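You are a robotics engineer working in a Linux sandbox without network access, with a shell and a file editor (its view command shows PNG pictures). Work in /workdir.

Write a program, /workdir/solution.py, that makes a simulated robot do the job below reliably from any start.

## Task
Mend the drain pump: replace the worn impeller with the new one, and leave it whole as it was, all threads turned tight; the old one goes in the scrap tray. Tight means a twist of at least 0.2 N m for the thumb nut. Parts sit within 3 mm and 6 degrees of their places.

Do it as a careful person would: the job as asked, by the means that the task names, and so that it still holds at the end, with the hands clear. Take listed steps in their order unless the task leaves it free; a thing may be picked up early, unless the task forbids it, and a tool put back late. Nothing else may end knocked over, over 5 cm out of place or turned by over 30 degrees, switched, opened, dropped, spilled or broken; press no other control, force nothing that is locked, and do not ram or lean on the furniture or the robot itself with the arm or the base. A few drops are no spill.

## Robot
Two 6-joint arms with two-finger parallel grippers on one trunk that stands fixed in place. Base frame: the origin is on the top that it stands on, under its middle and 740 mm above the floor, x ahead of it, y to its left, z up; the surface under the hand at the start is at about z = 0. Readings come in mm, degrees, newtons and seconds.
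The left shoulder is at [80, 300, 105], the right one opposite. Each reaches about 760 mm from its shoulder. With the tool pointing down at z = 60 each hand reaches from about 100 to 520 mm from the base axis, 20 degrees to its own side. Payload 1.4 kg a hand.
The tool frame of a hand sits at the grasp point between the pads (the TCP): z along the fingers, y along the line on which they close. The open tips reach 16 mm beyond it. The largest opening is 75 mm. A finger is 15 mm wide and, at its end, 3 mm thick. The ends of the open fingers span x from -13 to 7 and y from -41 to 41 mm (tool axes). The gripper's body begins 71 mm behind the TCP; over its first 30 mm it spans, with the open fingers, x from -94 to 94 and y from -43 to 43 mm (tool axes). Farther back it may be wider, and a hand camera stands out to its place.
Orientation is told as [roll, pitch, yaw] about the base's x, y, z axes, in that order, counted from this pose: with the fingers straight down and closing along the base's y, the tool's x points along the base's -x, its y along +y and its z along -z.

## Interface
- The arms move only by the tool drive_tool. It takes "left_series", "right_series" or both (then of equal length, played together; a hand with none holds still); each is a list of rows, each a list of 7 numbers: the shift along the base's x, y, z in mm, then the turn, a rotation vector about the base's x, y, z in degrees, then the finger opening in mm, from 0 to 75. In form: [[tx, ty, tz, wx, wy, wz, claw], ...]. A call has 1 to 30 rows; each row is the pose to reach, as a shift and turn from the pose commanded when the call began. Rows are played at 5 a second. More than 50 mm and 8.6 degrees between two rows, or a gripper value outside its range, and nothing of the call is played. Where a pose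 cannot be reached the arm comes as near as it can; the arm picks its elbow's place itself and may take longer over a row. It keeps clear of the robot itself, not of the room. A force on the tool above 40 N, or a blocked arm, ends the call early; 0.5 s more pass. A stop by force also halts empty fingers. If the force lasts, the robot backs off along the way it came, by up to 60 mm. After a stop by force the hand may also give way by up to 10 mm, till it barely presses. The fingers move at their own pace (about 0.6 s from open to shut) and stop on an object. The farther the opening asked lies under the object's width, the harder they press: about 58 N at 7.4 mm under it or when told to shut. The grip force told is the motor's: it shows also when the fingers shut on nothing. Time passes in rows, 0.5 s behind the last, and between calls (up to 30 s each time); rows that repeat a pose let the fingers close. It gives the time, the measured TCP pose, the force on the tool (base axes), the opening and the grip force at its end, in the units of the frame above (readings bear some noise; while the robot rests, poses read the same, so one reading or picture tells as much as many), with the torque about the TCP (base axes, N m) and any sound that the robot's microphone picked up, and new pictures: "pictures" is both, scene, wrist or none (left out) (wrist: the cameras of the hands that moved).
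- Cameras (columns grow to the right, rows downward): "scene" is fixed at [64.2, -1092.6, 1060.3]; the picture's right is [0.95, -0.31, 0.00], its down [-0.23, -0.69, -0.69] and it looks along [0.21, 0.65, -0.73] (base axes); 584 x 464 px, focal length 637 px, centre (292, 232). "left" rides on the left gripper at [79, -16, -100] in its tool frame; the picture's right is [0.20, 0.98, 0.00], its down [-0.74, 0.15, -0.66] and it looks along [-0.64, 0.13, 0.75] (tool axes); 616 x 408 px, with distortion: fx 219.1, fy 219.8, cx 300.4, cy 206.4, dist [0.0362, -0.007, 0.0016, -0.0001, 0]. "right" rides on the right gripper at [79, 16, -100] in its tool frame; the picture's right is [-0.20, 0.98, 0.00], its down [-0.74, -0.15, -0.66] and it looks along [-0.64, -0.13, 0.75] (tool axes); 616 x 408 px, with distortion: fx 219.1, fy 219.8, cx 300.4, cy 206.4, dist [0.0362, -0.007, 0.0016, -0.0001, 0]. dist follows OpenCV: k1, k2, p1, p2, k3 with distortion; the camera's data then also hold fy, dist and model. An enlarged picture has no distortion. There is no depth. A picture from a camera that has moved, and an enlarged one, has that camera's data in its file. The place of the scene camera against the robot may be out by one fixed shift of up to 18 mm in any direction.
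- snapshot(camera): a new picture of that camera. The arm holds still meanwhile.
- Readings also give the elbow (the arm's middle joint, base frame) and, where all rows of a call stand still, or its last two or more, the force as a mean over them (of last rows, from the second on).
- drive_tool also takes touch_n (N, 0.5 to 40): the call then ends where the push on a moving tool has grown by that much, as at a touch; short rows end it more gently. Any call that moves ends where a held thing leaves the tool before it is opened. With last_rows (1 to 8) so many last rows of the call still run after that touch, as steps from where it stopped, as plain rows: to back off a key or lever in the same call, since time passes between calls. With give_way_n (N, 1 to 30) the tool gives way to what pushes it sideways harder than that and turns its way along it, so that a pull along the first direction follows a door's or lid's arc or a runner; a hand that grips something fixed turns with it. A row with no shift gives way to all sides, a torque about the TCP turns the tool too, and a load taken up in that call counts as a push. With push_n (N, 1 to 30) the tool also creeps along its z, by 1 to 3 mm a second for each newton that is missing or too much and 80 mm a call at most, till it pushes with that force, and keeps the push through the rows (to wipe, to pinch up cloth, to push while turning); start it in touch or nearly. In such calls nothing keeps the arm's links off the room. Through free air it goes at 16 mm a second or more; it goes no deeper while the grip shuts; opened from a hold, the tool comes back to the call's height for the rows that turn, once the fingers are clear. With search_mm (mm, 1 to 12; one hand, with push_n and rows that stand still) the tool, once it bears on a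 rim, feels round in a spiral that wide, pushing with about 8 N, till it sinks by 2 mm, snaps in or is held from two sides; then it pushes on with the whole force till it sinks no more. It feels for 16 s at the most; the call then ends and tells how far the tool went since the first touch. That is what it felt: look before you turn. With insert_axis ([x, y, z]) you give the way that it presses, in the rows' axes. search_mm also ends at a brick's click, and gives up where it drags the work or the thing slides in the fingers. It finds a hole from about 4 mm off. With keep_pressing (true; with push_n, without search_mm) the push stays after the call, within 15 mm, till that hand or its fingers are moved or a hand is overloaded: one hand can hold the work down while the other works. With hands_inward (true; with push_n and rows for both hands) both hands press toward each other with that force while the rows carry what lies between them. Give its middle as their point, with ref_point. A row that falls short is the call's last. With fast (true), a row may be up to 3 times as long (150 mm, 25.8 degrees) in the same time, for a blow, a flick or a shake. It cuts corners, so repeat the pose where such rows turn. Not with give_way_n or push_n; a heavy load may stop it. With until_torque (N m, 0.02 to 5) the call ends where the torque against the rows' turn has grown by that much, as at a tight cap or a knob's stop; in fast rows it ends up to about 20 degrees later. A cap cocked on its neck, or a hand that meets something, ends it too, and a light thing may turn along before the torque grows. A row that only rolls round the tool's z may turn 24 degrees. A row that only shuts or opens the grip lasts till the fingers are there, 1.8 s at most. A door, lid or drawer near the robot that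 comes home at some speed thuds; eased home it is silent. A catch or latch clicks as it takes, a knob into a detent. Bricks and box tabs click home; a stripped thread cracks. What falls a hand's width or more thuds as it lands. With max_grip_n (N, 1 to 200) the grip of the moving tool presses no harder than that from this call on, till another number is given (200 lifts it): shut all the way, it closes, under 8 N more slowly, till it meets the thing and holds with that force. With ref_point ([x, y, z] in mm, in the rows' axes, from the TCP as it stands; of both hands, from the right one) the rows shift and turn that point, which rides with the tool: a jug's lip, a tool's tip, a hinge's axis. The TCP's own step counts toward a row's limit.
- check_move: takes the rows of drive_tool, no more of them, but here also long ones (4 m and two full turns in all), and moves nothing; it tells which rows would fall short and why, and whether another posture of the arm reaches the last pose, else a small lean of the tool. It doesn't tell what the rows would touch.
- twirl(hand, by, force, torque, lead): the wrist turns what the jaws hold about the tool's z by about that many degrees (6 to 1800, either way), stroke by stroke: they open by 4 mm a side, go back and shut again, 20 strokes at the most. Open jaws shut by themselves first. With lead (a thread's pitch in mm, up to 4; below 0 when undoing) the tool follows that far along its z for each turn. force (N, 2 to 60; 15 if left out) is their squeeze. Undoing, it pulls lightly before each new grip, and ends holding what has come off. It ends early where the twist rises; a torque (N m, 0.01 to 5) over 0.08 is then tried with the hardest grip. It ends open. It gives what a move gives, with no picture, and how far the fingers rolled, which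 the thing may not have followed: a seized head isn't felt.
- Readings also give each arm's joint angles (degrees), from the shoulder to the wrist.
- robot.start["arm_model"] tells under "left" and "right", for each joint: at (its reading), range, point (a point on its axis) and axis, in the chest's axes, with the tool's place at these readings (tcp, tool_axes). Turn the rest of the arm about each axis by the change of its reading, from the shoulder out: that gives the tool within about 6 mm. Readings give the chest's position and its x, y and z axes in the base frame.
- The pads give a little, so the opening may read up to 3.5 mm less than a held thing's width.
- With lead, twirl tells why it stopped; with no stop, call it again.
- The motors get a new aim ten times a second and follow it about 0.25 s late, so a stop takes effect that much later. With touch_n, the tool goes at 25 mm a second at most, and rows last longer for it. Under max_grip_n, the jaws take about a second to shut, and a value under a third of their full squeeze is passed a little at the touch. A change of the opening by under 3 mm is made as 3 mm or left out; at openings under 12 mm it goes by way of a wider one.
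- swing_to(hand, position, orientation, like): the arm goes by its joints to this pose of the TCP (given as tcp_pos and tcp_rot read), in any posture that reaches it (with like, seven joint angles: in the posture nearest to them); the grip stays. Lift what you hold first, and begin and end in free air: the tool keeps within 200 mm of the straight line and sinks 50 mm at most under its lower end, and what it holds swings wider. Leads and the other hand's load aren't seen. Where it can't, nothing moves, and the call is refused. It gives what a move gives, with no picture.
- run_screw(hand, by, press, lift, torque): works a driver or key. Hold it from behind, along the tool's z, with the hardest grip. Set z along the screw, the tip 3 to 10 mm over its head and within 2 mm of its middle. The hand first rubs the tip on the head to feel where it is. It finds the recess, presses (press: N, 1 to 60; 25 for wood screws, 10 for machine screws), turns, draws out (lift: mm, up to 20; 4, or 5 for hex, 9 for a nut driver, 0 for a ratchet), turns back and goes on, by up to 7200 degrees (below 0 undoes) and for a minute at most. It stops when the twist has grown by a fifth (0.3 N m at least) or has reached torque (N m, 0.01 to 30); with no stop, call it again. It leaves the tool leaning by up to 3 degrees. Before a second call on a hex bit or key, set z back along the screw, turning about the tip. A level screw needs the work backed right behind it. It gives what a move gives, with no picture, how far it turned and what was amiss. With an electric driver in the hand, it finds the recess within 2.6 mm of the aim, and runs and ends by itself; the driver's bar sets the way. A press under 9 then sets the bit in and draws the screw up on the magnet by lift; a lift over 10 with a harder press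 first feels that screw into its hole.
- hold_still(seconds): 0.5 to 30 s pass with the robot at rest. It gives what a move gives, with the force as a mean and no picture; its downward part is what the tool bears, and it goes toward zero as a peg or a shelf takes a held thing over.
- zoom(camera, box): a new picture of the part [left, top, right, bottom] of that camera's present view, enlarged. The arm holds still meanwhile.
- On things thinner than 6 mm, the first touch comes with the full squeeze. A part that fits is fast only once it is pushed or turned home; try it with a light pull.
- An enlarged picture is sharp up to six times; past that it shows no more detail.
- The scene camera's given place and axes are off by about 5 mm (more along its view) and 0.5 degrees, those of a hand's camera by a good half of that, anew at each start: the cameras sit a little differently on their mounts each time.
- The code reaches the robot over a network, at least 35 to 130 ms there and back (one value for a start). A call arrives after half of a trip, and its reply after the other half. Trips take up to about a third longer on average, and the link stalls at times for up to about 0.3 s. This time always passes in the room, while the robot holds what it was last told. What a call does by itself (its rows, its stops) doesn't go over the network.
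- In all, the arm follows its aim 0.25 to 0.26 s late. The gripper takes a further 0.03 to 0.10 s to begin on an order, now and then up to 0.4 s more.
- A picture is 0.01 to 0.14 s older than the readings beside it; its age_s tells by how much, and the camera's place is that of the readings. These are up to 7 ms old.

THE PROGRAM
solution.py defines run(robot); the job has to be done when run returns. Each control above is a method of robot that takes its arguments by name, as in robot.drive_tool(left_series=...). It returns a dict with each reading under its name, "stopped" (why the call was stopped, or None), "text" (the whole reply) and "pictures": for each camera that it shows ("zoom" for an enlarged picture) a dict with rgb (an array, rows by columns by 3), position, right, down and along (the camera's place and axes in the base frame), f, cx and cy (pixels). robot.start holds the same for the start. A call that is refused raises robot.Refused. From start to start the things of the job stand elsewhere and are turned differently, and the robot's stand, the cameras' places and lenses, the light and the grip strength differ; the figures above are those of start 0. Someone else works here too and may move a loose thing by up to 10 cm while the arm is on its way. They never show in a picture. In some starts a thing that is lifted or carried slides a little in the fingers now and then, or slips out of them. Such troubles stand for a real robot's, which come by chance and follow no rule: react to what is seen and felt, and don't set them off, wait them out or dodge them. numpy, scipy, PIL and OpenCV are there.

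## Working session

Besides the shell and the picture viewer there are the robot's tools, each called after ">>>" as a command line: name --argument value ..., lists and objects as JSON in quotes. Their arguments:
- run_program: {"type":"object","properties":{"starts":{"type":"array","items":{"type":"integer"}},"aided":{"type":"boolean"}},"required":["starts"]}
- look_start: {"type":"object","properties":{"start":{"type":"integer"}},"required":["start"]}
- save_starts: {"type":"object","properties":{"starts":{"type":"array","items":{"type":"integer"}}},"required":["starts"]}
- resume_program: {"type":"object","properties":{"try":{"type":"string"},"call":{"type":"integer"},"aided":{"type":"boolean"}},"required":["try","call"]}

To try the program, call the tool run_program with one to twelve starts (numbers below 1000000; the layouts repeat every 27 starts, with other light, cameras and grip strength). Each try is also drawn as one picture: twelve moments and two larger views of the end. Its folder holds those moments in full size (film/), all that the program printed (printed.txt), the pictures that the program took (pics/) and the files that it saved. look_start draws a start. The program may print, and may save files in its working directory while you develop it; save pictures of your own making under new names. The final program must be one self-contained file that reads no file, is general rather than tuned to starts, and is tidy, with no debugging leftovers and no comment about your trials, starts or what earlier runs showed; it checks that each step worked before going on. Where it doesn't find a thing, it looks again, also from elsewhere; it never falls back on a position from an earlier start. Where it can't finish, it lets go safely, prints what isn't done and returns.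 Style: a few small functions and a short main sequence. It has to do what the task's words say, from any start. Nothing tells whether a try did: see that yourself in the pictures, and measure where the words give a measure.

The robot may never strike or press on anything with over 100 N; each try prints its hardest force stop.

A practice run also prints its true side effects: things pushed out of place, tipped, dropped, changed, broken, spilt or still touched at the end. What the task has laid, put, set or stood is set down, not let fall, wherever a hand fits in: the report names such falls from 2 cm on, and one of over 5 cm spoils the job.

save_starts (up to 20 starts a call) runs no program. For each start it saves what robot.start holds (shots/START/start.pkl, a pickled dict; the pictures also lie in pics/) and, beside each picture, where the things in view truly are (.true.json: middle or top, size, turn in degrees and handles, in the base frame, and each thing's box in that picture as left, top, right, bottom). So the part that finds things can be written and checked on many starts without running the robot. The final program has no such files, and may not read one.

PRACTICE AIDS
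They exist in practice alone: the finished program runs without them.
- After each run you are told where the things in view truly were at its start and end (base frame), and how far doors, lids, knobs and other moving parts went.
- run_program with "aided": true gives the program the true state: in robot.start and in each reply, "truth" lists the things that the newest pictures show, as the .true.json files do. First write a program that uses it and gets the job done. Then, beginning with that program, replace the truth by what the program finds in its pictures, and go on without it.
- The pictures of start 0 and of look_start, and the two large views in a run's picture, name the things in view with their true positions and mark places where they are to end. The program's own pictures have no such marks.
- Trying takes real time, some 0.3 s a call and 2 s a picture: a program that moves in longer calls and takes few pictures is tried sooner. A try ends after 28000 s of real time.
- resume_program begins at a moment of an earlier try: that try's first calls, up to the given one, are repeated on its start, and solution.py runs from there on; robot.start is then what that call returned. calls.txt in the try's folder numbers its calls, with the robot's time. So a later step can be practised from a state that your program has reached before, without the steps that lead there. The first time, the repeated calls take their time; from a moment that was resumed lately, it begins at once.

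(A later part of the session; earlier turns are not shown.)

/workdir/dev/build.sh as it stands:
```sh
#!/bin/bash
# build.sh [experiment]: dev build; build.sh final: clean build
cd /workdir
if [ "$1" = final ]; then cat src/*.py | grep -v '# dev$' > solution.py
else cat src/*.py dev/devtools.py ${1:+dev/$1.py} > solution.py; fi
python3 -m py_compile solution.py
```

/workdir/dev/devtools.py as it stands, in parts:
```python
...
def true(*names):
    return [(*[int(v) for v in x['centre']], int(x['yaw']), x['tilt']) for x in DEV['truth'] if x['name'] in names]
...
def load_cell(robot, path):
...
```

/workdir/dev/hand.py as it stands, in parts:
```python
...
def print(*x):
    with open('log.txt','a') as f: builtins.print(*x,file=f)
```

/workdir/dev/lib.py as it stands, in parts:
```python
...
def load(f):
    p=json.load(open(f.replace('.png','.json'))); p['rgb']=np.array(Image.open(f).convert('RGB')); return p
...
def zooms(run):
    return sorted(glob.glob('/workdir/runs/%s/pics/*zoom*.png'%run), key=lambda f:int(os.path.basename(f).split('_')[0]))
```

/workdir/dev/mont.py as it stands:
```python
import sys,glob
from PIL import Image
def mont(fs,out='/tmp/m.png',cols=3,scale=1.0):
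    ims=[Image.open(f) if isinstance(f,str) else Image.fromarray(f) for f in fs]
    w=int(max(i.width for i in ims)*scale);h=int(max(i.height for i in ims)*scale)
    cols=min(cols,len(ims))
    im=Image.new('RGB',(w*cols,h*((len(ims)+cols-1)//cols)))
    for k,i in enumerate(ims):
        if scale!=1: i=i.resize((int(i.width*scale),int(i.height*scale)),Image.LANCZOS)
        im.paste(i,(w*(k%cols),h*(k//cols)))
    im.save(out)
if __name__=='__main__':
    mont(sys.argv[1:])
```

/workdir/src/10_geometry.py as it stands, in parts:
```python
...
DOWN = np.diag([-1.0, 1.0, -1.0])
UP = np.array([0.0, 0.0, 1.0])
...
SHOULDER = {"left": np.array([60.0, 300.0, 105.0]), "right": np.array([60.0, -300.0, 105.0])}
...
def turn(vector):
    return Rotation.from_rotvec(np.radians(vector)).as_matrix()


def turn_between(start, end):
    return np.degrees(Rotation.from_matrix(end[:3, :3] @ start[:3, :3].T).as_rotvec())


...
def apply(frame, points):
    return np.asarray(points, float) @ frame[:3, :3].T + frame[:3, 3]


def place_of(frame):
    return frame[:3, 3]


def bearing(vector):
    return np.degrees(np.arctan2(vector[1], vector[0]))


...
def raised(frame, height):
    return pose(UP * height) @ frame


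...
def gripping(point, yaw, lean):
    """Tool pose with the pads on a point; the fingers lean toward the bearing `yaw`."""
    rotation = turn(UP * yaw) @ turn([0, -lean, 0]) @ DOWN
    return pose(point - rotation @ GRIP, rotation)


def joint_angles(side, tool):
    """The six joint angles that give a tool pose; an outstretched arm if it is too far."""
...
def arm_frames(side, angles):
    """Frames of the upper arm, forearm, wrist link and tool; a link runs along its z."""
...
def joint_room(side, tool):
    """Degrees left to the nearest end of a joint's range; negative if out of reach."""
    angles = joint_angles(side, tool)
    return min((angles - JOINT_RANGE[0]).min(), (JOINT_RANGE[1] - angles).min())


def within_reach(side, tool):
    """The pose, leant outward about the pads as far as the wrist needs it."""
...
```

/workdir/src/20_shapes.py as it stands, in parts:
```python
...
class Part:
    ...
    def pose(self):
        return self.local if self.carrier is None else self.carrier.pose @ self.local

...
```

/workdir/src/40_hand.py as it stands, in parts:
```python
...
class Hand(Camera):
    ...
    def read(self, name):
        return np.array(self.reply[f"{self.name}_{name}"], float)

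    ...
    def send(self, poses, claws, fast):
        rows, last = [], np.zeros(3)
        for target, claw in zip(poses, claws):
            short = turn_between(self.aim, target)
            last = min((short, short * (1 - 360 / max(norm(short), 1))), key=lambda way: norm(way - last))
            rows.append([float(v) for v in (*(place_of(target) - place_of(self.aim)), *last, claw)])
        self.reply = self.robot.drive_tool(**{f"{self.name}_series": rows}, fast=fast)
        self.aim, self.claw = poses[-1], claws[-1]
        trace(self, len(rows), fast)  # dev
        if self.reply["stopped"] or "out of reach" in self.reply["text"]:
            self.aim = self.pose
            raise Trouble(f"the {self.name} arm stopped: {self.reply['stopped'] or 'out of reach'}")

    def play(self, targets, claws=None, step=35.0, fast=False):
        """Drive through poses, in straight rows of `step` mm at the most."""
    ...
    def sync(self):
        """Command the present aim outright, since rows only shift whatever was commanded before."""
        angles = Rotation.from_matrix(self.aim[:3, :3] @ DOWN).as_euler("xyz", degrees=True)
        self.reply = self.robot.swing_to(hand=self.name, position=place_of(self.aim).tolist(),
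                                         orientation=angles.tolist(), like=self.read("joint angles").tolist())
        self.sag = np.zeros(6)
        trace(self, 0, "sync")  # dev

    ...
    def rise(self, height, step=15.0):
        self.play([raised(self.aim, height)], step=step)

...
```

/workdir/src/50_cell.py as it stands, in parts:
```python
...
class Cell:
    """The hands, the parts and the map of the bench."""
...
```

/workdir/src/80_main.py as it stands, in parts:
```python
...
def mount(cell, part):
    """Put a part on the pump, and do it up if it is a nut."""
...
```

```bash
cd /workdir && awk '/STEP study worn/{f=1} f{print}' runs/028_start19/log.txt | cut -c1-200; echo; awk '/STEP study worn/{f=1} f{print} /STEP mount cover/{exit}' runs/028_start10/log.txt | grep -v '^    \.' | cut -c1-170
```

```text
STEP study worn impeller call 378 1222
 plan worn impeller 3.45
 travel left level 90 [270.  296.8 200. ] [ -0.9 -15.1  97.6  82.6  90.    0. ]
    . 379 570.8 l 7 [265.  296.4 206.9] lag [-0.7 -0.5 -1.3] F [-1.2 -0.6 -0.3] T [5 3 1] gap 74.9 0.0  
 travel right level 90 [ 336.3 -159.   140.4] [25.5 10.1 87.3 74.6 92.2  1.8]
    . 380 572.8 r 7 [ 330.  -163.7  151.2] lag [-3.5 -3.1  2.2] F [-3.  -1.5 -2.1] T [-9  4  4] gap 72.6 0.0  
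   see 155 pump 0.87 [ 333.4 -155.7   -0.1] [  -2.    -1.9 -155.4] (338, -160, 51, -158, 0)
   see 155 worn impeller 0.89 [ 336.8 -156.9   71.8] [  -2.    -1.7 -155.4] (339, -160, 82, -158, 0)
STEP scrap worn impeller call 381 1228
 plan worn impeller 65.3
 travel right level 90 [ 263.8 -249.2  200. ] [ 14.  -15.1  97.6  82.6  90.   -0. ]
    . 382 575.7 r 7 [ 262.5 -245.2  207.5] lag [ 2.9  5.  -0.7] F [3.6 1.3 3.4] T [5 6 6] gap 72.6 0.0  
 travel left level 210 [ 337.7 -157.3  135.8] [-53.8  58.4  14.5  82.4  67.   35.8]
    . 383 581.7 l 24 [ 336.2 -157.5  188.1] lag [-2.4 -6.9 46. ] F [-5.5  9.2  2.6] T [-51   2  -5] gap 34.3 0.5  
   see 156 pump 0.81 [ 334.9 -161.7    0.1] [  -0.7   -0.8 -157.2] (338, -160, 51, -158, 0)
   see 156 worn impeller 0.88 [ 336.4 -162.    70.5] [  -0.8   -0.7 -157.2] (339, -160, 82, -158, 0)
  miss [  1.3   2.6 -78.1] 7.21 [0. 0. 0. 0. 0. 0.]
    . 385 584.4 l 7 [ 337.4 -169.   175.1] lag [ -3.8 -15.4  61.7] F [ 0.5  0.7 12.6] T [-76  27 -13] gap 34.3 0.7  
   see 157 pump 0.84 [ 335.1 -161.    -0.4] [  -0.8   -0.7 -156.9] (338, -160, 51, -158, 0)
   see 157 worn impeller 0.94 [ 336.5 -161.3   69.8] [  -0.9   -0.6 -157.1] (339, -160, 82, -158, 0)
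  miss [  0.4  15.1 -66.2] 10.86 [-4.4 25.  13.6 19.  25.  -0.1]
    . 387 587.1 l 8 [ 333.5 -169.   164.7] lag [ -3.3 -27.8  84.8] F [-0.7  3.7 15.1] T [-107   27  -23] gap 34.3 1.8  
   see 158 pump 0.87 [ 334.9 -160.5   -1.7] [  -1.1   -0.8 -157.2] (338, -160, 51, -158, 0)
   see 158 worn impeller 0.93 [ 336.6 -161.    68.5] [  -1.2   -0.8 -157.1] (339, -160, 82, -158, 0)
  miss [  4.5  15.1 -56.9] 9.4 [-6.1 25.  25.  25.  25.   1.1]
  !! 389 588.6 l 7 [ 329.4 -156.7  105.6] lag [ -2.5 -20.2  33.2] F [ 5.  -5.6  1.4] T [1 0 1] gap 34.0 0.1  stops so far: 1, the hardest at 40 N | stopped in row 3 (left hand): the force on the tool 
TROUBLE the left arm stopped: stopped in row 3 (left hand): the force on the tool passed its limit at 40 N (the readings are from after the stop); the commanded pose is now the measured one
  !! 390 590.0 l 1 [ 329.8 -156.6  105.2] lag [ 0.4  0.1 -0.4] F [ 0.   0.5 -0.1] T [-1  0  0] gap 46.2 0.0  stops so far: 1, the hardest at 40 N
  !! 391 591.4 l 4 [ 328.5 -155.8  142. ] lag [-0.7  0.6 -8.3] F [ 4.8 -6.2  2.6] T [ 2  4 -5] gap 46.2 0.0  stops so far: 1, the hardest at 40 N

STEP study worn impeller call 335 1003
 plan worn impeller 3.45
 travel right level 90 [ 270.  -297.3  200. ] [  0.7 -15.1  97.6  82.6  90.    0. ]
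 travel left level 90 [302.7 130.7 144. ] [-35.2   4.5  92.8  72.1  89.6   3.4]
   see 137 pump 0.89 [304.3 126.9   2.6] [-0.7 -0.4 20.8] (300, 133, 51, 23, 0)
   see 137 worn impeller 0.83 [303.4 127.3  74.7] [-0.9 -0.5 20.8] (301, 133, 82, 23, 0)
STEP scrap worn impeller call 338 1007
 plan worn impeller 1.61
 travel left level 90 [303.1 127.6 138.7] [-34.4  -2.8 102.1  62.7  83.9  18.9]
   see 138 pump 0.85 [306.7 127.3   3.3] [-0.9 -0.7 21.5] (300, 133, 51, 23, 0)
   see 138 worn impeller 0.79 [305.4 127.8  75.1] [-0.6 -0.6 21.9] (301, 133, 82, 23, 0)
  miss [  2.5   0.4 -28.2] 0.74 [0. 0. 0. 0. 0. 0.]
   see 139 pump 0.78 [306.  127.8   2.7] [-0.8 -1.1 21.2] (300, 133, 51, 23, 0)
   see 139 worn impeller 0.57 [304.5 127.7  74.1] [-0.4 -0.7 20.9] (301, 133, 82, 23, 0)
  miss [-0.5 -1.4  0.1] 1.04 [-0.7  1.1 -2.7  1.2 -0.4 -0.1]
   see 140 pump 0.79 [306.2 127.6   2.6] [-0.9 -1.  21.2] (300, 133, 51, 23, 0)
   see 140 worn impeller 0.61 [304.8 127.7  74. ] [-0.6 -0.6 20.7] (301, 133, 82, 23, 0)
  miss [ 0.1 -0.3 -0.3] 0.64 [-0.6 -0.8 -0.2 -1.4 -1.4 -0.5]
   see 141 pump 0.79 [305.8 127.5   2.6] [-0.9 -1.  20.8] (300, 133, 51, 23, 0)
   see 141 worn impeller 0.6 [304.2 128.   74.8] [-0.7 -1.2 20.5] (301, 133, 82, 23, 0)
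  lift 6.3
 travel left level 160 [ 224.5 -105.8   71.1] [-67.9  29.4  77.4  55.4  88.1   7.4]
   see 142 scrap tray 0.75 [ 225.5 -100.1    6.2] [-0.6  1.6 59.5] (224, -88, 14, -29, 0)
   see 142 worn impeller 0.81 [ 224.4 -104.2   42.8] [ 0.3 -0.3 -1.2] (225, -95, 46, 1, 2)
   see 143 scrap tray 0.74 [ 226.  -100.6    6.3] [-1.   1.4 59.6] (224, -88, 14, -29, 0)
   see 143 worn impeller 0.77 [ 226.4 -100.8   11.6] [-1.5 -0.6 -0.4] (226, -90, 16, 1, 0)
STEP mount new impeller call 362 1044
 plan new impeller 8.23
 travel left level 90 [467.1 183.5  67.1] [ -18.1   38.5   63.2   83.7  108.  -104.9]
   see 144 new impeller 0.93 [456.2 190.2   0.9] [ 0.3  0.  -3. ] (458, 190, 12, 178, 0)
  miss [ -9.4  10.  -35.7] 1.55 [-1.  -1.8 -3.2 -0.6 -1.6 -1.2]
   see 145 new impeller 0.95 [455.5 189.3   1.3] [ 0.4 -0.4 -3.8] (458, 190, 12, 178, 0)
  miss [ 1.  -1.   5.8] 1.42 [-1.1 -5.3 -6.3  1.2 -0.3 -1.9]
   see 146 new impeller 0.97 [455.8 189.2   1.1] [ 0.4 -0.5 -3.8] (458, 190, 12, 178, 0)
  miss [-1.2  1.3 -2.8] 0.33 [-0.2 -4.8 -3.  -0.  -0.4 -0.8]
   see 147 new impeller 0.94 [456.4 189.7   0.9] [ 0.4 -0.6 -3.8] (458, 190, 12, 178, 0)
  miss [-0.9  1.2 -2.6] 0.4 [-0.1 -3.5 -1.1 -0.1 -0.1 -0.8]
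   see 148 new impeller 0.96 [456.1 189.1   0.6] [ 0.4 -0.6 -3.8] (458, 190, 12, 178, 0)
  lift 7.4
 travel left level 160 [303.7 127.  139.2] [-36.5  -2.6 101.7  63.3  97.9 -26.2]
   see 149 pump 0.9 [304.3 128.8   3.5] [-0.5 -0.6 21.2] (300, 133, 51, 23, 0)
   see 149 new impeller 0.84 [303.9 128.1 116.7] [  0.9   0.4 -98.4] (302, 132, 125, 83, 1)
  miss [ -0.6   1.2 -24.2] 0.65 [-0.1 -3.5 -1.1 -0.1 -0.1 -0.8]
   see 150 pump 0.85 [304.9 130.3   2.7] [-0.4 -0.9 21.4] (300, 133, 51, 23, 0)
   see 150 new impeller 0.85 [303.4 130.3  91.2] [  0.9   0.1 -98.5] (301, 133, 100, 83, 1)
  miss [-0.1  0.1  0.5] 0.12 [-0.6 -3.6 -2.3  0.7 -1.7  0.7]
  lined seen [ 0.1  0.1 18.5] [-0.1 -0.   0. ] true (301, 133, 100, 83, 1) pump (300, 133, 51, 23, 0)
   see 151 pump 0.82 [304.9 129.7   2.6] [-0.5 -1.  21.2] (300, 133, 51, 23, 0)
   see 151 new impeller 0.89 [303.4 130.   72.9] [  1.7  -0.1 -98.5] (301, 133, 82, 83, 0)
  inserted 8.5 seen [-0.1 -0.1  0.3] [ 0.5 -0.2  0.3] true (301, 133, 82, 83, 0) pump (300, 133, 51, 23, 0)
   see 152 pump 0.85 [305.  130.    3.2] [-0.5 -1.  21.5] (300, 133, 51, 23, 0)
   see 152 new impeller 0.93 [303.6 130.2  73.3] [  1.3  -0.  -98.4] (301, 133, 82, 83, 0)
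  released seen [-0.1 -0.   0.1] [ 0.2 -0.1  0. ] true (301, 133, 82, 83, 0) pump (300, 133, 51, 23, 0)
STEP mount cover call 393 1104
```

```bash
cd /workdir && cat > /tmp/t.py <<'EOF'
exec(open('dev/lib.py').read())
for s in range(27):
    th={}
    for f in glob.glob('shots/%d/pics/*.true.json'%s):
        for t in json.load(open(f))['things']: th[t['name']]=t
    st=pickle.load(open('shots/%d/start.pkl'%s,'rb'))
    out=[]
    for n in ('drain pump motor','scrap tray','new impeller','leaflet'):
        if n in th:
            c=np.array(th[n]['centre']); out.append('%s (%4d,%4d) L%3d R%3d'%(n.split()[-1][:4],c[0],c[1],*[norm((c-SHOULDER[k])[:2]) for k in SHOULDER])+(' y%4d'%th[n]['yaw'] if n=='leaflet' else ''))
        else: out.append(' '*26)
    print('%2d'%s,' | '.join(out),[int(bearing(np.array(st[k+'_tcp_pos'])-SHOULDER[k])) for k in SHOULDER])
EOF
python3 /tmp/t.py
```

```text
 0 moto ( 253,-267) L598 R195 | tray ( 424,-205) L622 R376 | impe ( 254,-454) L778 R247 | leaf ( 663,-375) L905 R607 y -76 [0, 0]
 1 moto ( 290,-362) L700 R238 |                            | impe ( 466,-344) L761 R408 |                            [0, -68]
 2 moto ( 216,-115) L443 R241 | tray ( 430, -73) L525 R434 | impe ( 479,-357) L779 R422 | leaf ( 676,-241) L819 R618 y -90 [0, 0]
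 3 moto ( 387,-258) L646 R329 | tray ( 310, -64) L441 R343 | impe ( 402,-433) L808 R366 |                            [0, -67]
 4 moto ( 215, -66) L397 R280 | tray ( 402,-202) L607 R355 | impe ( 215,-278) L598 R156 | leaf ( 681,-319) L876 R621 y -89 [0, 0]
 5 moto ( 456,-314) L730 R396 | tray ( 395, -99) L520 R390 | impe ( 245,-280) L608 R186 |                            [0, -68]
 6 moto ( 455,-342) L753 R397 |                            | impe ( 282,-441) L773 R262 |                            [0, -68]
 7 moto ( 379,-368) L740 R326 | tray ( 285,-120) L476 R288 | impe ( 382,-564) L922 R416 |                            [0, -66]
 8 moto ( 290,-397) L733 R249 | tray ( 344,-122) L508 R335 | impe ( 457,-404) L808 R410 |                            [0, -68]
 9 moto ( 210, -64) L393 R279 | tray ( 379, 191) L337 R585 | impe ( 433,  -3) L480 R476 | leaf ( 630,-126) L711 R595 y -79 [0, 0]
10 moto ( 302, 135) L292 R497 | tray ( 224, -88) L421 R268 | impe ( 458, 190) L412 R631 | leaf ( 379, 359) L324 R732 y  -2 [-13, 0]
11 moto ( 389,-287) L672 R329 | tray ( 365, -61) L472 R387 | impe ( 415,-478) L855 R397 | leaf ( 708,-359) L924 R650 y -94 [0, 1]
12 moto ( 240, -88) L427 R278 | tray ( 475, -25) L527 R497 | impe ( 366,-333) L703 R307 | leaf ( 692,-130) L764 R654 y -96 [0, 0]
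13 moto ( 202,  23) L311 R352 | tray ( 425, 126) L404 R560 | impe ( 167,-186) L497 R156 | leaf ( 425,-332) L729 R366 y-126 [0, 0]
14 moto ( 368,-318) L690 R308 | tray ( 307,-112) L480 R310 | impe ( 419,-577) L947 R453 |                            [0, -67]
15 moto ( 211,-102) L429 R249 | tray ( 387,-217) L611 R337 | impe ( 243,-465) L786 R246 | leaf ( 600,-229) L755 R544 y -86 [0, 0]
16 moto ( 234, -61) L400 R295 | tray ( 302, 163) L278 R522 | impe ( 458, 137) L430 R591 | leaf ( 382, 382) L332 R754 y   2 [0, 0]
17 moto ( 329,-281) L640 R269 | tray ( 397, -58) L491 R414 | impe ( 310,-444) L784 R288 | leaf ( 622,-405) L901 R571 y-102 [0, 13]
18 moto ( 238,-155) L488 R229 | tray ( 441,-242) L662 R385 | impe ( 360,-432) L791 R327 | leaf ( 672,-241) L816 R614 y -90 [0, 0]
19 moto ( 345,-144) L527 R324 | tray ( 567,  34) L572 R607 | impe ( 300,  79) L326 R448 | leaf ( 352,-363) L724 R298 y-179 [0, 14]
20 moto ( 316,-333) L682 R258 | tray ( 341, -94) L483 R348 | impe ( 333,-496) L841 R336 | leaf ( 670,-339) L883 R611 y -79 [0, 0]
21 moto ( 353, 137) L335 R526 | tray ( 160, 101) L222 R413 | impe ( 342, -22) L428 R395 | leaf ( 458, 343) L400 R756 y  -4 [-13, 0]
22 moto ( 388,-309) L691 R328 | tray ( 413,-125) L552 R393 | impe ( 297,-539) L871 R336 | leaf ( 635,-284) L819 R575 y -87 [0, 0]
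23 moto ( 382,-119) L528 R369 | tray ( 330, 144) L311 R519 | impe ( 245, -20) L369 R335 | leaf ( 431,-352) L750 R374 y-135 [0, 13]
24 moto ( 279,  35) L343 R400 | tray ( 560, -76) L625 R547 | impe ( 354,-143) L531 R333 | leaf ( 439,-342) L745 R381 y-172 [0, 13]
25 moto ( 386,-292) L675 R326 | tray ( 361, -79) L483 R373 | impe ( 188,-411) L722 R169 |                            [0, -67]
26 moto ( 254, -76) L423 R296 | tray ( 362, 199) L318 R583 | impe ( 390,-239) L631 R335 | leaf ( 606,  85) L586 R668 y-104 [0, 0]
```

```bash
cd /workdir && awk '/call 136 /{f=1} f{print} /call 276 /{exit}' runs/028_start5/log.txt | grep -E '^(  stroke|  lift|  miss|STEP|TROUB)' | cut -c1-130; grep '!! 86' runs/028_start5/log.txt | cut -c100-400
```

```text
STEP park thumb nut call 136 491
  miss [ -0.2   5.3 -32.5] 1.26 [-0.8 -2.  -0.2 -1.  -1.5 -0.1]
  miss [ 0.6  0.3 -0. ] 0.41 [-0.9 -2.  -1.7 -0.  -0.2  1.3]
  stroke -0.63 [ 0.7 -6.1  0.3] 0.06 [(456, -315, 51, -105, 0)] (442, -261, 99, -105, 0) 506
  stroke -0.63 [-0.1  4.1  1.6] 0.06 [(456, -315, 51, -105, 0)] (442, -261, 99, -105, 0) 509
  stroke -0.66 [2.4 3.6 1.7] 0.06 [(456, -315, 51, -105, 0)] (442, -261, 99, -105, 0) 513
  stroke -0.67 [-0.1  0.7 -0.5] 0.04 [(456, -315, 51, -105, 0)] (442, -261, 99, -105, 0) 517
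  stroke -0.67 [ 0.  -3.4 -1.4] 0.06 [(456, -315, 51, -105, 0)] (442, -261, 99, 41, 0) 532
  stroke -0.6 [-1.4 -0.7 -0.5] 0.09 [(456, -315, 51, -105, 0)] (442, -261, 100, -161, 0) 548
  stroke -0.45 [ 0.7 -0.6  0.9] 0.08 [(456, -315, 51, -105, 0)] (442, -261, 100, -1, 0) 560
  stroke -0.35 [0.4 0.6 0.2] 0.07 [(456, -315, 51, -105, 0)] (442, -261, 101, 160, 0) 575
  stroke -0.21 [-1.4 -1.1 -0.4] 0.06 [(456, -315, 51, -105, 0)] (441, -261, 101, -41, 0) 589
  stroke -0.12 [-1.4 -0.2  0.2] 0.08 [(456, -315, 51, -105, 0)] (441, -261, 102, 119, 0) 601
  stroke -0.04 [ 0.6 -0.3  0.1] 0.05 [(456, -315, 51, -105, 0)] (441, -261, 102, -80, 0) 615
  stroke 0.23 [ 1.4  0.7 -1.6] 0.1 [(456, -315, 51, -105, 0)] (441, -261, 102, 78, 0) 628
  stroke 0.31 [-0.6  0.2 -2. ] 0.08 [(456, -315, 51, -105, 0)] (441, -261, 103, -120, 0) 640
  stroke 0.41 [-1.1 -0.1 -0.5] 0.07 [(455, -315, 51, -105, 0)] (441, -261, 103, 41, 0) 653
  stroke 0.45 [ 1.2 -1.4  0.5] 0.07 [(455, -315, 51, -105, 0)] (441, -261, 104, -160, 0) 667
  stroke 3.49 [-3.3  2.9  0.3] 0.08 [(455, -314, 51, -104, 0)] (439, -260, 104, 3, 0) 678
  stroke 3.5 [ 1.7 -1.4 -0. ] 0.03 [(455, -314, 51, -104, 0)] (439, -260, 105, 162, 0) 691
  stroke 3.56 [-0.3 -1.8 -0.9] -0.02 [(454, -314, 51, -104, 0)] (439, -260, 105, -39, 0) 701
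  stroke 3.63 [ 1.   0.9 -1.7] 0.09 [(454, -314, 51, -104, 0)] (439, -260, 105, 119, 0) 709
  stroke 3.71 [ 1.3  0.8 -0.9] 0.08 [(454, -314, 51, -103, 0)] (438, -260, 105, -82, 0) 717
  stroke 3.86 [-0.6 -0.5 -0.5] 0.06 [(454, -314, 51, -103, 0)] (438, -260, 105, 75, 0) 730
  stroke 3.92 [ 0.3 -0.2  0.4] 0.05 [(454, -314, 51, -103, 0)] (438, -260, 105, -126, 0) 740
  stroke 3.98 [-0.7  0.5 -1.2] 0.08 [(454, -314, 51, -103, 0)] (438, -260, 105, 32, 0) 752
  stroke 4.02 [ 1.1  0.7 -0.1] 0.07 [(454, -314, 51, -103, 0)] (438, -260, 105, -169, 0) 765
  stroke 4.09 [-0.2 -1.   0.3] 0.09 [(454, -314, 51, -103, 0)] (438, -260, 105, -12, 0) 777
  stroke 4.12 [-2.2  0.2  0.9] 0.08 [(454, -314, 51, -103, 0)] (438, -260, 105, 148, 0) 787
  stroke 4.2 [ 1.  -1.   1.4] 0.04 [(454, -314, 51, -103, 0)] (438, -260, 105, -50, 0) 800
TROUBLE a thumb nut does not come undone
STEP park thumb nut call 198 803
  miss [ -0.3   7.4 -34.4] 1.8 [0. 0. 0. 0. 0. 0.]
  miss [-1.3  0.  -0.1] 0.16 [ 0.  -1.7  2.1 -0.2  0.3  0.7]
  stroke 5.18 [ 0.9 -7.7  3.5] 0.07 [(454, -314, 51, -103, 0)] (438, -260, 105, -50, 0) 816
  stroke 5.17 [1.3 6.2 1.6] 0.07 [(454, -314, 51, -103, 0)] (438, -260, 105, -52, 0) 819
  stroke 5.15 [0.2 2.7 0.1] 0.07 [(454, -314, 51, -103, 0)] (437, -260, 105, -33, 0) 823
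  stroke 5.13 [-1.9 -1.3 -0.6] 0.1 [(454, -314, 51, -103, 0)] (437, -260, 105, -33, 0) 827
  stroke 5.17 [ 2.  -0.  -0.7] 0.06 [(454, -314, 51, -103, 0)] (438, -260, 105, 127, 0) 842
  stroke 5.14 [ 0.1  0.  -3.9] 0.03 [(454, -314, 51, -103, 0)] (438, -260, 105, -79, 0) 857
  stroke 5.15 [-0.1 -0.7 -3. ] 0.06 [(454, -313, 51, -103, 0)] (438, -260, 105, 80, 0) 872
  stroke 5.15 [-0.3 -0.1 -1.5] 0.07 [(454, -313, 51, -103, 0)] (438, -260, 105, -122, 0) 887
  stroke 5.15 [1.5 0.4 0.7] 0.12 [(454, -313, 51, -103, 0)] (438, -260, 105, 40, 0) 901
  stroke 5.14 [ 0.7 -0.2 -1.3] 0.06 [(454, -313, 51, -103, 0)] (438, -260, 105, -164, 0) 915
  stroke 5.14 [-0.8 -0.6 -0. ] 0.08 [(454, -313, 51, -103, 0)] (438, -260, 105, -5, 0) 926
  stroke 5.13 [-0.5 -0.7  0.3] 0.06 [(454, -313, 51, -103, 0)] (438, -260, 105, 157, 0) 940
  stroke 5.14 [-0.7 -0.4  0.5] 0.09 [(454, -313, 51, -103, 0)] (438, -260, 105, -43, 0) 954
  stroke 5.17 [-0.6  7.5  0.3] -0.07 [(454, -313, 51, -103, 0)] (438, -260, 105, 115, 0) 969
  stroke 5.3 [-1.8  2.1 -0.4] 0.09 [(454, -313, 51, -103, 0)] (438, -260, 105, -85, 0) 978
  lift 14.3
STEP park thumb nut call 252 1010
  miss [  1.8   0.6 -34.2] 13.75 [-25.   25.  -25.   18.7  25.  -25. ]
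  miss [-0.4 14.2  2.3] 11.33 [ -8.4  25.  -25.   25.   25.  -25. ]
  miss [-1.6 -0.3  3. ] 9.39 [ -4.6  25.  -25.   25.   25.  -25. ]
  miss [-1.9 -2.5  3.3] 8.9 [ -4.3  25.  -25.   25.   25.  -25. ]
  miss [-1.4 -2.5  3.5] 8.92 [ -3.4  25.  -25.   25.   25.  -25. ]
  miss [-1.9 -3.2  5.1] 8.68 [ -3.8  25.  -25.   25.   25.  -25. ]
  miss [-1.3 -2.9  4.7] 8.89 [ -4.  25. -25.  25.  25. -25.]
  miss [-1.7 -3.   3.5] 8.96 [ -3.6  25.  -25.   25.   25.  -25. ]
  miss [-1.4 -3.   4.9] 9.0 [ -3.4  25.  -25.   25.   25.  -25. ]
  miss [-1.7 -3.4  3.9] 8.88 [ -4.  25. -25.  25.  25. -25.]
TROUBLE the hand does not come to rest where it should
STEP park thumb nut call 276 1045
38.0 0.0 True right hand out of reach, approached as far as the arm can: row 17 (row 17: joint 4 at its end (1 is at the shoulder); short by 1.0 mm and 6.0 degrees)
```

```bash
cd /workdir && awk '/call 34 /{f=1} f{print} /call 89 /{exit}' runs/028_start5/log.txt | grep -E '^(  stroke|  lift|  miss|STEP|TROUB| travel)' | cut -c1-130;  awk '/call 26 /{f=1} f{print} /call 112 /{exit}' runs/028_start19/log.txt | grep -E '^(  stroke|  lift|  miss|STEP|TROUB| travel)' | cut -c1-130 | head -24; awk '/call 198 /{f=1} f{print} /call 252 /{exit}' runs/028_start5/log.txt | tail -22 | cut -c1-150
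```

```text
STEP park thumb nut call 34 69
 travel right level 160 [ 511.3 -329.3  147.4] [-4.  34.1 52.9 73.7 90.8 -0. ]
  miss [  0.4  -5.5 -32.2] 1.03 [0. 0. 0. 0. 0. 0.]
  miss [1.  2.4 2.9] 0.25 [ 0.3  1.2 -5.8  4.3 -1.5  1.2]
  miss [-0.8 -0.2 -1.2] 0.2 [ 0.4 -0.3 -2.   1.7 -2.1 -0.4]
  stroke 0.45 [-1.9  0.3 -0.6] 0.11 [(456, -314, 51, -106, 0)] (510, -330, 99, -106, 0) 89
  stroke 0.42 [ 0.9  0.1 -1.5] -0.04 [(456, -314, 51, -106, 0)] (510, -330, 99, -106, 0) 92
  stroke 0.37 [1.3 2.  2.9] 0.06 [(456, -314, 51, -106, 0)] (510, -330, 99, -106, 0) 96
  stroke 0.35 [-0.2 -0.1  0.2] 0.08 [(456, -314, 51, -106, 0)] (510, -330, 99, -106, 0) 101
  stroke 0.32 [ 4.  -0.6 -2.1] -0.06 [(456, -314, 51, -105, 0)] (510, -329, 99, -19, 0) 117
  stroke 0.35 [-0.9  0.4  0.7] 0.08 [(456, -314, 51, -105, 0)] (510, -329, 99, 79, 0) 133
  stroke 0.42 [ 0.4 -0.1  0.7] 0.06 [(456, -314, 51, -105, 0)] (510, -329, 100, 178, 0) 146
  stroke 0.43 [-0.5  0.2  0.1] 0.05 [(456, -314, 51, -105, 0)] (510, -329, 100, -82, 0) 157
  stroke 0.5 [0.3 0.9 1.3] 0.04 [(456, -315, 51, -105, 0)] (510, -329, 100, 17, 0) 167
  stroke 0.66 [-0.6 -1.2  3. ] 0.06 [(456, -315, 51, -105, 0)] (510, -330, 101, 116, 0) 181
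  stroke 0.8 [ 0.1  1.  -0.6] 0.06 [(456, -315, 51, -105, 0)] (510, -330, 101, -145, 0) 195
  stroke 1.07 [0.1 0.6 0.9] 0.04 [(456, -315, 51, -105, 0)] (510, -330, 101, -45, 0) 210
  stroke 1.27 [ 0.2  0.1 -1.3] 0.06 [(456, -315, 51, -105, 0)] (510, -330, 101, 53, 0) 224
  stroke 1.65 [-0.  -0.3  1.5] 0.1 [(456, -315, 51, -105, 0)] (510, -330, 102, 152, 0) 238
  stroke 1.98 [ 0.4 -4.9  1.5] -0.06 [(456, -315, 51, -105, 0)] (510, -330, 102, -107, 0) 252
  stroke 2.18 [-1.   2.5 -0.6] 0.03 [(456, -315, 51, -105, 0)] (510, -330, 102, -10, 0) 268
  stroke 2.35 [ 0.1  0.3 -1.5] 0.07 [(456, -315, 51, -105, 0)] (510, -330, 103, 91, 0) 282
  stroke 2.72 [-0.1  0.3 -0.8] 0.07 [(456, -315, 51, -105, 0)] (510, -330, 103, -169, 0) 296
  stroke 3.06 [ 0.   0.5 -0.4] 0.08 [(456, -315, 51, -105, 0)] (510, -330, 103, -69, 0) 309
  stroke 3.31 [-0.7  0.4 -1.3] 0.05 [(456, -315, 51, -105, 0)] (510, -330, 103, 32, 0) 323
  stroke 3.53 [ 0.3  0.5 -0.4] 0.04 [(456, -315, 51, -105, 0)] (510, -330, 104, 131, 0) 336
  stroke 3.81 [-0.  -0.8  1.2] 0.07 [(456, -315, 51, -105, 0)] (510, -330, 104, -129, 0) 346
TROUBLE the right arm stopped: out of reach
STEP park thumb nut call 89 362
STEP park thumb nut call 26 48
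 travel right level 160 [ 376.3 -188.6  145.7] [17.4 16.1 78.5 80.  84.5 42.7]
  miss [ -2.8  -7.3 -29. ] 1.51 [0. 0. 0. 0. 0. 0.]
  miss [0.2 1.5 2. ] 0.35 [ 0.4 -0.7 -2.5  1.9 -1.9  0.7]
  miss [ 1.1 -0.5  0.1] 0.12 [-0.5 -0.3 -3.3  1.5 -1.2 -0.1]
  stroke 0.22 [ 0.2 -2.4 -0.3] 0.06 [(345, -144, 51, -149, 0)] (374, -192, 99, -149, 0) 69
  stroke 0.18 [0.3 0.8 2.1] 0.08 [(345, -144, 51, -149, 0)] (374, -192, 99, -149, 0) 74
  stroke 0.18 [0.9 1.9 1.4] 0.11 [(345, -144, 51, -149, 0)] (374, -192, 99, -149, 0) 78
  stroke 0.19 [ 0.8  1.2 -1. ] 0.09 [(345, -144, 51, -149, 0)] (374, -192, 99, -149, 0) 82
  stroke 0.39 [ 1.3 -2.5 -0.2] 0.06 [(345, -144, 51, -149, 0)] (374, -192, 99, -49, 0) 97
  stroke 0.6 [-1.2 -2.4 -0.6] 0.06 [(345, -144, 51, -149, 0)] (374, -192, 100, 59, 0) 116
  stroke 0.86 [-0.3  1.   1. ] 0.04 [(345, -144, 51, -149, 0)] (374, -192, 100, 166, 0) 133
  stroke 1.33 [ 1.4 -0.4  0.8] 0.09 [(345, -145, 51, -149, 0)] (373, -193, 100, -85, 0) 149
  stroke 1.64 [-0.6 -1.1 -1.3] 0.12 [(345, -145, 51, -149, 0)] (373, -193, 100, 23, 0) 160
  stroke 1.93 [-0.7  0.  -0.2] -0.0 [(345, -145, 51, -149, 0)] (373, -193, 101, 131, 0) 170
  stroke 2.28 [ 0.2 -1.5  0.9] 0.09 [(344, -145, 51, -150, 0)] (373, -194, 101, -120, 0) 186
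  stroke 2.54 [0.5 0.5 0.7] 0.05 [(344, -146, 51, -150, 0)] (372, -194, 101, -14, 0) 199
  stroke 2.85 [ 1.  -0.8  0.6] 0.08 [(344, -146, 51, -150, 0)] (372, -195, 102, 96, 0) 215
  stroke 3.1 [-0.6  1.   1. ] 0.1 [(344, -147, 51, -151, 0)] (371, -195, 102, -156, 0) 228
  stroke 3.47 [ 0.4 -0.8 -0.1] 0.09 [(344, -147, 51, -151, 0)] (371, -195, 102, -49, 0) 243
  stroke 3.69 [-0.4  0.2 -1.1] 0.1 [(344, -147, 51, -151, 0)] (371, -196, 103, 59, 0) 257
  stroke 3.88 [0.3 0.7 1. ] 0.09 [(344, -147, 51, -151, 0)] (371, -196, 103, 166, 0) 271
  stroke 4.55 [ 0.9 -0.   1.3] 0.11 [(343, -147, 51, -151, 0)] (371, -196, 103, -84, 0) 285
  stroke 4.9 [0.7 0.8 0.4] 0.06 [(343, -147, 51, -151, 0)] (371, -196, 103, 24, 0) 299
    . 234 465.2 r 2 [ 438.6 -258.3  116.3] lag [ 0.7 -0.9 -1.8] F [ 0.3  0.  -0.3] T [ 6 -4 -5] gap 25.2 22.1  
    . 235 467.9 r 10 [ 436.9 -263.3  121.2] lag [-1.7  1.1 -0.2] F [-0.4 -0.4 -0.2] T [-2  0  0] gap 25.2 21.9 True 
    . 236 469.3 r 4 [ 435.9 -263.7  135.5] lag [-2.7  0.7 -1.4] F [-9.2  0.3 -4.9] T [ 0 -3 -5] gap 25.2 21.0  
  lift 14.3
    . 237 470.9 r 5 [ 436.4 -264.   148.2] lag [-2.   0.4 -5.7] F [ 2.   0.3 -1.2] T [ 1  4 -2] gap 25.2 21.3  
 travel right level 170 [ 282.9 -367.2   67.2] [-13.6 -14.4 127.8  53.   76.5  43.1]
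    . 238 477.5 r 29 [ 281.3 -360.5   77.4] lag [0.9 2.5 2.3] F [ 1.9 -0.7  2.9] T [10  9 10] gap 25.2 21.5  
   see 99 thumb nut 0.88 [ 283.3 -367.4   56.8] [ -3.   -9.  -37.6] (280, -363, 66, -67, 10)
  covered 0 57 57
    . 241 479.9 r 7 [ 276.5 -359.2   33.9] lag [-0.8 -1.4  1.3] F [0.2 0.3 1.9] T [-2  5 -1] gap 25.2 21.0  
    . 242 480.8 r 1 [ 276.1 -359.2   31.3] lag [-1.2 -1.4  1.7] F [-0.1 -0.8  0.7] T [-2  5  1] gap 25.2 21.5  
    . 243 481.6 r 1 [ 277.6 -358.9   28.2] lag [ 0.3 -1.1  1.6] F [ 0.3 -1.2  3. ] T [-1  9  4] gap 25.2 21.3  
    . 244 482.5 r 1 [ 277.  -358.8   25.3] lag [-0.3 -1.   1.7] F [-1.3 -1.   1.4] T [-4  5  4] gap 25.2 21.6  
    . 245 483.3 r 1 [ 276.9 -358.8   22.5] lag [-0.4 -1.   1.9] F [ 0.7 -1.2  1.3] T [-3 10  1] gap 25.2 21.4  
    . 246 484.2 r 1 [ 277.  -358.8   21.1] lag [-0.3 -1.   3.5] F [-0.4 -1.8  4.6] T [8 9 3] gap 25.2 21.4  
    . 247 485.0 r 1 [ 277.  -358.8   21. ] lag [-0.3 -1.   6.4] F [-0.5 -0.9  7.8] T [11 10  0] gap 25.2 21.8  
    . 248 485.9 r 1 [ 277.5 -359.8   20. ] lag [ 0.2 -2.   8.4] F [-3.2  0.3  9.6] T [10  9 -2] gap 25.2 21.2  
    . 249 486.7 r 1 [ 277.4 -360.1   20.3] lag [ 0.1 -2.3  3.6] F [-0.1  0.   3. ] T [ 2 10  3] gap 25.2 21.1  
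    . 250 488.2 r 1 [ 277.4 -360.3   20.5] lag [ 0.1 -2.5  3.8] F [ 0.  -0.6  0.1] T [ 1 -4  0] gap 41.2 0.0  
    . 251 489.6 r 4 [ 274.2 -359.1   42.3] lag [-3.1 -1.3 -4.4] F [-0.1 -0.8 -3.8] T [ 0 -2  0] gap 41.2 0.0  
   see 100 thumb nut 0.68 [ 279.7 -367.    -0.3] [ -2.1  -5.  -37.6] (277, -363, 9, -67, 0)
STEP park thumb nut call 252 1010
```

```bash
cd /workdir && cat > /tmp/t.py <<'EOF'
exec(open('dev/lib.py').read())
for n in ('0198','0252','0276'):
    c=load_cell(None,'runs/028_start5/cell%s.pkl'%n); h=c.hands[1]
    print(n,turn_between(h.aim,h.pose),place_of(h.pose)-place_of(h.aim),joint_angles('right',h.aim),h.read('joint angles'), 'det',np.linalg.det(h.aim[:3,:3]), np.abs(h.aim[:3,:3]@h.aim[:3,:3].T-np.eye(3)).max())
    print([float(np.abs(p.local[:3,:3]@p.local[:3,:3].T-np.eye(3)).max()) for p in c.parts])
EOF
python3 /tmp/t.py; awk '/call 198 /{f=1} f{print} /call 252 /{exit}' runs/028_start5/log.txt | tail -34 | head -13 | cut -c1-150
```

```text
0198 [-0.   1.1 -0. ] [-0.1  1.8 -7.1] [ 2.8 23.4 66.9 84.8 82.  75.3] [ 3.1 24.2  0.  67.4 84.6 98.  75.5] det 1.000000000000001 1.1102230246251565e-15
[8.881784197001252e-16, 2.220446049250313e-16, 0.0, 0.0, 3.3306690738754696e-16, 1.5543122344752192e-15, 8.881784197001252e-16, 3.9855213420921245e-18]
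0252 [-8.4 -4.2 -7.9] [-3.1 -1.3 -4.4] [-12.9 -12.6 132.9  47.4  77.   43.9] [ -6.9 -16.6   0.  137.9  44.7 113.6  56.3] det 1.0000000000000002 6.661338147750939e-16
[1.3322676295501878e-15, 2.220446049250313e-16, 0.0, 0.0, 3.3306690738754696e-16, 1.5543122344752192e-15, 1.3322676295501878e-15, 3.9855213420921245e-18]
0276 [-0.4 -0.4 -0.4] [-1.9 -0.9  0.7] [-9.  25.1 64.5 84.4 93.7 -2.2] [-9.1 24.1  0.  65.8 83.6 86.7 -1.8] det 1.0000000000000009 6.661338147750939e-16
[2.220446049250313e-15, 2.220446049250313e-16, 0.0, 0.0, 3.3306690738754696e-16, 1.5543122344752192e-15, 1.3322676295501878e-15, 2.220446049250313e-16]
    . 228 451.9 r 22 [ 438.8 -260.4  116.9] lag [-0.8  2.1 -0.5] F [-0.9  0.5 -2.1] T [ 5  2 -9] gap 37.7 0.1 True 
   see 96 pump 0.77 [ 454.9 -315.8   -0.3] [   0.2    1.3 -104.6] (454, -313, 51, -103, 0)
   see 96 thumb nut 0.89 [ 439.2 -263.8   95.9] [ -0.8  -1.  105.3] (438, -260, 105, -43, 0)
  stroke 5.14 [-0.7 -0.4  0.5] 0.09 [(454, -313, 51, -103, 0)] (438, -260, 105, -43, 0) 954
    . 230 457.8 r 22 [ 438.3 -264.5  116.6] lag [-1.  -1.1 -1.2] F [-4.1 -2.6 -2.9] T [ 7 -6  7] gap 38.3 0.0 True 
   see 97 pump 0.67 [ 454.4 -313.4   -0.1] [   0.2    1.2 -104.4] (454, -313, 51, -103, 0)
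   see 97 thumb nut 0.77 [ 438.4 -261.3   96. ] [ -0.8  -0.9 105.5] (438, -260, 105, 115, 0)
  stroke 5.17 [-0.6  7.5  0.3] -0.07 [(454, -313, 51, -103, 0)] (438, -260, 105, 115, 0) 969
    . 232 463.5 r 22 [ 439.8 -259.3  117.5] lag [ 1.5 -1.3 -0.5] F [6.7 1.6 2.5] T [-5  3 -9] gap 37.7 0.0 True 
   see 98 pump 0.69 [ 454.4 -313.6   -0.1] [   0.     1.2 -104.3] (454, -313, 51, -103, 0)
   see 98 thumb nut 0.75 [ 438.7 -261.6   96.2] [ -0.6  -1.  105.7] (438, -260, 105, -85, 0)
  stroke 5.3 [-1.8  2.1 -0.4] 0.09 [(454, -313, 51, -103, 0)] (438, -260, 105, -85, 0) 978
    . 234 465.2 r 2 [ 438.6 -258.3  116.3] lag [ 0.7 -0.9 -1.8] F [ 0.3  0.  -0.3] T [ 6 -4 -5] gap 25.2 22.1  
```

```bash
cd /workdir && cat > /tmp/t.py <<'EOF'
exec(open('dev/lib.py').read())
c=load_cell(None,'runs/028_start5/cell0198.pkl')
P=pose((454.4,-313.6,0),Rotation.from_euler('xyz',[0,1.2,-104.3],degrees=True).as_matrix())
nut=c.nuts[0]
for n in c.nuts: print(n.carrier is c.pump, apply(P@n.seat,(0,0,0)))
nut=[n for n in c.nuts if norm(apply(P@n.seat,(0,0,0))[:2]-(439,-261))<10][0]
for a in (20,30,110,170,190):
  for h in (0,3,16,33):
    T=raised(P@gripping(apply(nut.seat,UP*(13+5.3)),a,10),h)
    W=within_reach('right',T)
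    print(a,h,joint_angles('right',T),round(joint_room('right',T),1),joint_angles('right',W),norm(turn_between(T,W)).round(1))
st=pickle.load(open('shots/5/start.pkl','rb'))
print([j['range'] for j in (st['arm_model']['right']['joints'] if 'joints' in st['arm_model']['right'] else [])] or st['arm_model']['right'])
EOF
python3 /tmp/t.py
```

```text
False [ 508.2 -329.3   90. ]
True [ 438.8 -261.5   91. ]
True [ 414.8 -355.5   89. ]
20 0 [ 3.6 23.9 76.1 79.2 81.1 87.8] 5.8 [ 3.6 23.9 76.1 79.2 81.1 87.8] 0.0
20 3 [ 3.6 23.9 75.4 80.  81.1 87.8] 5.0 [ 3.6 23.9 75.4 80.  81.1 87.8] 0.0
20 16 [ 3.6 24.3 71.9 83.1 81.1 87.8] 1.9 [ 3.6 24.3 71.9 83.1 81.1 87.8] 0.0
20 33 [ 3.6 25.  66.9 87.3 81.1 87.8] -2.3 [ 3.5 22.7 70.3 84.3 81.2 87.8] 2.0
30 0 [ 3.6 23.8 76.3 77.5 81.4 77.8] 7.5 [ 3.6 23.8 76.3 77.5 81.4 77.8] 0.0
30 3 [ 3.6 23.9 75.5 78.2 81.4 77.8] 6.8 [ 3.6 23.9 75.5 78.2 81.4 77.8] 0.0
30 16 [ 3.6 24.2 72.  81.3 81.4 77.8] 3.7 [ 3.6 24.2 72.  81.3 81.4 77.8] 0.0
30 33 [ 3.6 24.9 67.1 85.5 81.4 77.8] -0.5 [ 3.6 23.8 68.7 84.  81.4 77.7] 1.0
110 0 [ 5.2 23.5 77.  69.2 91.2 -0.3] 15.8 [ 5.2 23.5 77.  69.2 91.2 -0.3] 0.0
110 3 [ 5.2 23.5 76.2 69.9 91.2 -0.3] 15.1 [ 5.2 23.5 76.2 69.9 91.2 -0.3] 0.0
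110 16 [ 5.2 23.8 72.8 73.  91.2 -0.3] 12.0 [ 5.2 23.8 72.8 73.  91.2 -0.3] 0.0
110 33 [ 5.2 24.5 67.8 77.2 91.2 -0.3] 7.8 [ 5.2 24.5 67.8 77.2 91.2 -0.3] 0.0
170 0 [  6.6  23.6  76.5  74.3  99.7 -58.6] 10.7 [  6.6  23.6  76.5  74.3  99.7 -58.6] 0.0
170 3 [  6.6  23.7  75.7  75.   99.7 -58.6] 10.0 [  6.6  23.7  75.7  75.   99.7 -58.6] 0.0
170 16 [  6.6  24.   72.3  78.1  99.7 -58.6] 6.9 [  6.6  24.   72.3  78.1  99.7 -58.6] 0.0
170 33 [  6.6  24.8  67.3  82.3  99.7 -58.6] 2.7 [  6.6  24.8  67.3  82.3  99.7 -58.6] 0.0
190 0 [  6.8  23.8  76.2  77.6 100.9 -78.7] 7.4 [  6.8  23.8  76.2  77.6 100.9 -78.7] 0.0
190 3 [  6.8  23.8  75.4  78.4 100.9 -78.7] 6.6 [  6.8  23.8  75.4  78.4 100.9 -78.7] 0.0
190 16 [  6.8  24.2  72.   81.5 100.9 -78.7] 3.5 [  6.8  24.2  72.   81.5 100.9 -78.7] 0.0
190 33 [  6.8  24.9  66.9  85.7 100.9 -78.7] -0.7 [  6.8  23.8  68.6  84.2 100.9 -78.7] 1.0
{'at': [-62.12, 21.72, 0.0, 80.32, 77.45, 90.62, -61.7], 'range': [[-148.0, 173.0], [-88.0, 118.0], [0.0, 0.0], [2.0, 175.0], [-88.0, 88.0], [2.0, 178.0], [-118.0, 118.0]], 'point': [[60.0, -300.0, -40.9], [69.4, -317.7, 0.0], [69.4, -317.7, 0.0], [115.1, -404.0, 245.3], [233.0, -626.9, 252.9], [251.7, -662.4, 179.2], [233.1, -627.9, 143.6]], 'axis': [[0.0, 0.0, 1.0], [0.8839, 0.4676, 0.0], [0.0, 0.0, 0.0], [0.8839, 0.4676, 0.0], [0.8839, 0.4676, 0.0], [-0.4676, 0.8839, -0.0088], [-0.0054, -0.0128, -0.9999]], 'slides': [False, False, False, False, False, False, False], 'tcp': [188.4, -629.3, 12.8], 'tool_axes': [[-1.0, 0.0074, 0.0053], [0.0073, 0.9999, -0.0129], [-0.0054, -0.0128, -0.9999]]}
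```

```bash
cd /workdir && cat > /tmp/t.py <<'EOF'
exec(open('dev/lib.py').read())
c=load_cell(None,'runs/028_start5/cell0252.pkl'); h=c.hands[1]
d=h.aim[:3,:3].T@turn_between(h.aim,h.pose); print('tool frame',d)
P=pose((454.4,-313.6,0),Rotation.from_euler('xyz',[0,1.2,-104.3],degrees=True).as_matrix())
for a in (30,190):
    T=P@gripping((0,0,100),a,10); print(a,T[:3,:3]@d)
print(h.reply['text'][-700:])
for f in zooms('028_start5')[92:101]:
    p=load(f); R=np.array([p['right'],p['down'],p['along']]).T@h.mount[:3,:3].T
    print(f[-14:],Rotation.from_matrix(R@DOWN).as_euler('xyz',degrees=True))
EOF
python3 /tmp/t.py
```

```text
tool frame [ 3.2 -9.3  7.3]
30 [-9.4 -0.5 -7.8]
190 [ 9.2 -2.4 -7.8]
, 208.2]
left_tcp_rot: [0.1, -14.9, -1.0]
left_force: [-0.5, -0.4, -0.2]
left_ft_torque: [-0.01, -0.02, 0.04]
left_finger_gap: 75.1
left_gripper_force: 0.0
left_joint angles: [0.7, -15.1, 0.0, 97.5, 82.7, 90.0, -0.4]
left_elbow: [11.0, 301.0, 360.0]
right_tcp_pos: [274.2, -359.1, 42.3]
right_tcp_rot: [-0.9, -27.2, -65.9]
right_force: [-0.1, -0.8, -3.8]
right_ft_torque: [0.0, -0.02, 0.0]
right_finger_gap: 41.2
right_gripper_force: 0.0
right_joint angles: [-6.9, -16.6, 0.0, 137.9, 44.7, 113.6, 56.3]
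right_elbow: [5.1, -292.9, 358.0]
right joints allow a turn about the tool's z of: [60.0, -190.0]
chest position: [-0.2, -0.1, 105.0]
chest axes: [[1.0, 0.0, 0.0], [0.0, 1.0, 0.0], [0.0, 0.0, 1.0]]
s/260_zoom.png [  0.5  -9.  -75. ]
s/262_zoom.png [  0.7  -9.1 -74.7]
s/265_zoom.png [  0.5  -8.9 -74.8]
s/267_zoom.png [  0.6  -8.9 -74.6]
s/269_zoom.png [  0.2 -17.9 -82.8]
s/271_zoom.png [  0.2 -18.1 -83.1]
s/278_zoom.png [  1.1 -28.  -66.6]
s/291_zoom.png [ -0.9 -27.2 -65.9]
s/293_zoom.png [  0.8 -19.9 -17.7]
```

```bash
cd /workdir && sed -i 's|short \* (1 - 360 / max(norm(short), 1)))|short * (1 - 360 / max(norm(short), 1e-12)))|' src/40_hand.py && grep -n "1e-12" src/40_hand.py
cat > dev/e20.py <<'EOF'
def run(robot):
    cell = Cell(robot); rng = np.random.default_rng(1); out = []
    for hand in cell.hands:
        hand.rise(40); hand.play([hand.home]); hand.sync()
        az = bearing(place_of(hand.home) - hand.shoulder)
        for R, z, lean, roll in ((210, 200, 15, 0), (300, 190, 25, 0), (230, 180, 15, 50)):
            base = joint_angles(hand.name, gripping(hand.shoulder * (1, 1, 0) + turn(UP * az) @ (R, 0, z), az + roll, lean))
            hand.play([arm_frames(hand.name, base)[-1]])
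            for k in range(8):
                way = rng.choice([-1, 1], 6) if k % 2 == 0 else -way
                hand.play([arm_frames(hand.name, base - way * s)[-1] for s in ((2, 2, 1.4, .8, .4, .2, 0) if k < 4 else (3, 3, 0))])
                out.append((hand.name, R, way, joint_angles(hand.name, hand.aim) - joint_angles(hand.name, hand.pose)))
        hand.play([hand.home])
    pickle.dump(out, open('fr.pkl', 'wb'))
EOF
dev/build.sh e20
```

```text
84:            last = min((short, short * (1 - 360 / max(norm(short), 1e-12))), key=lambda way: norm(way - last))
```

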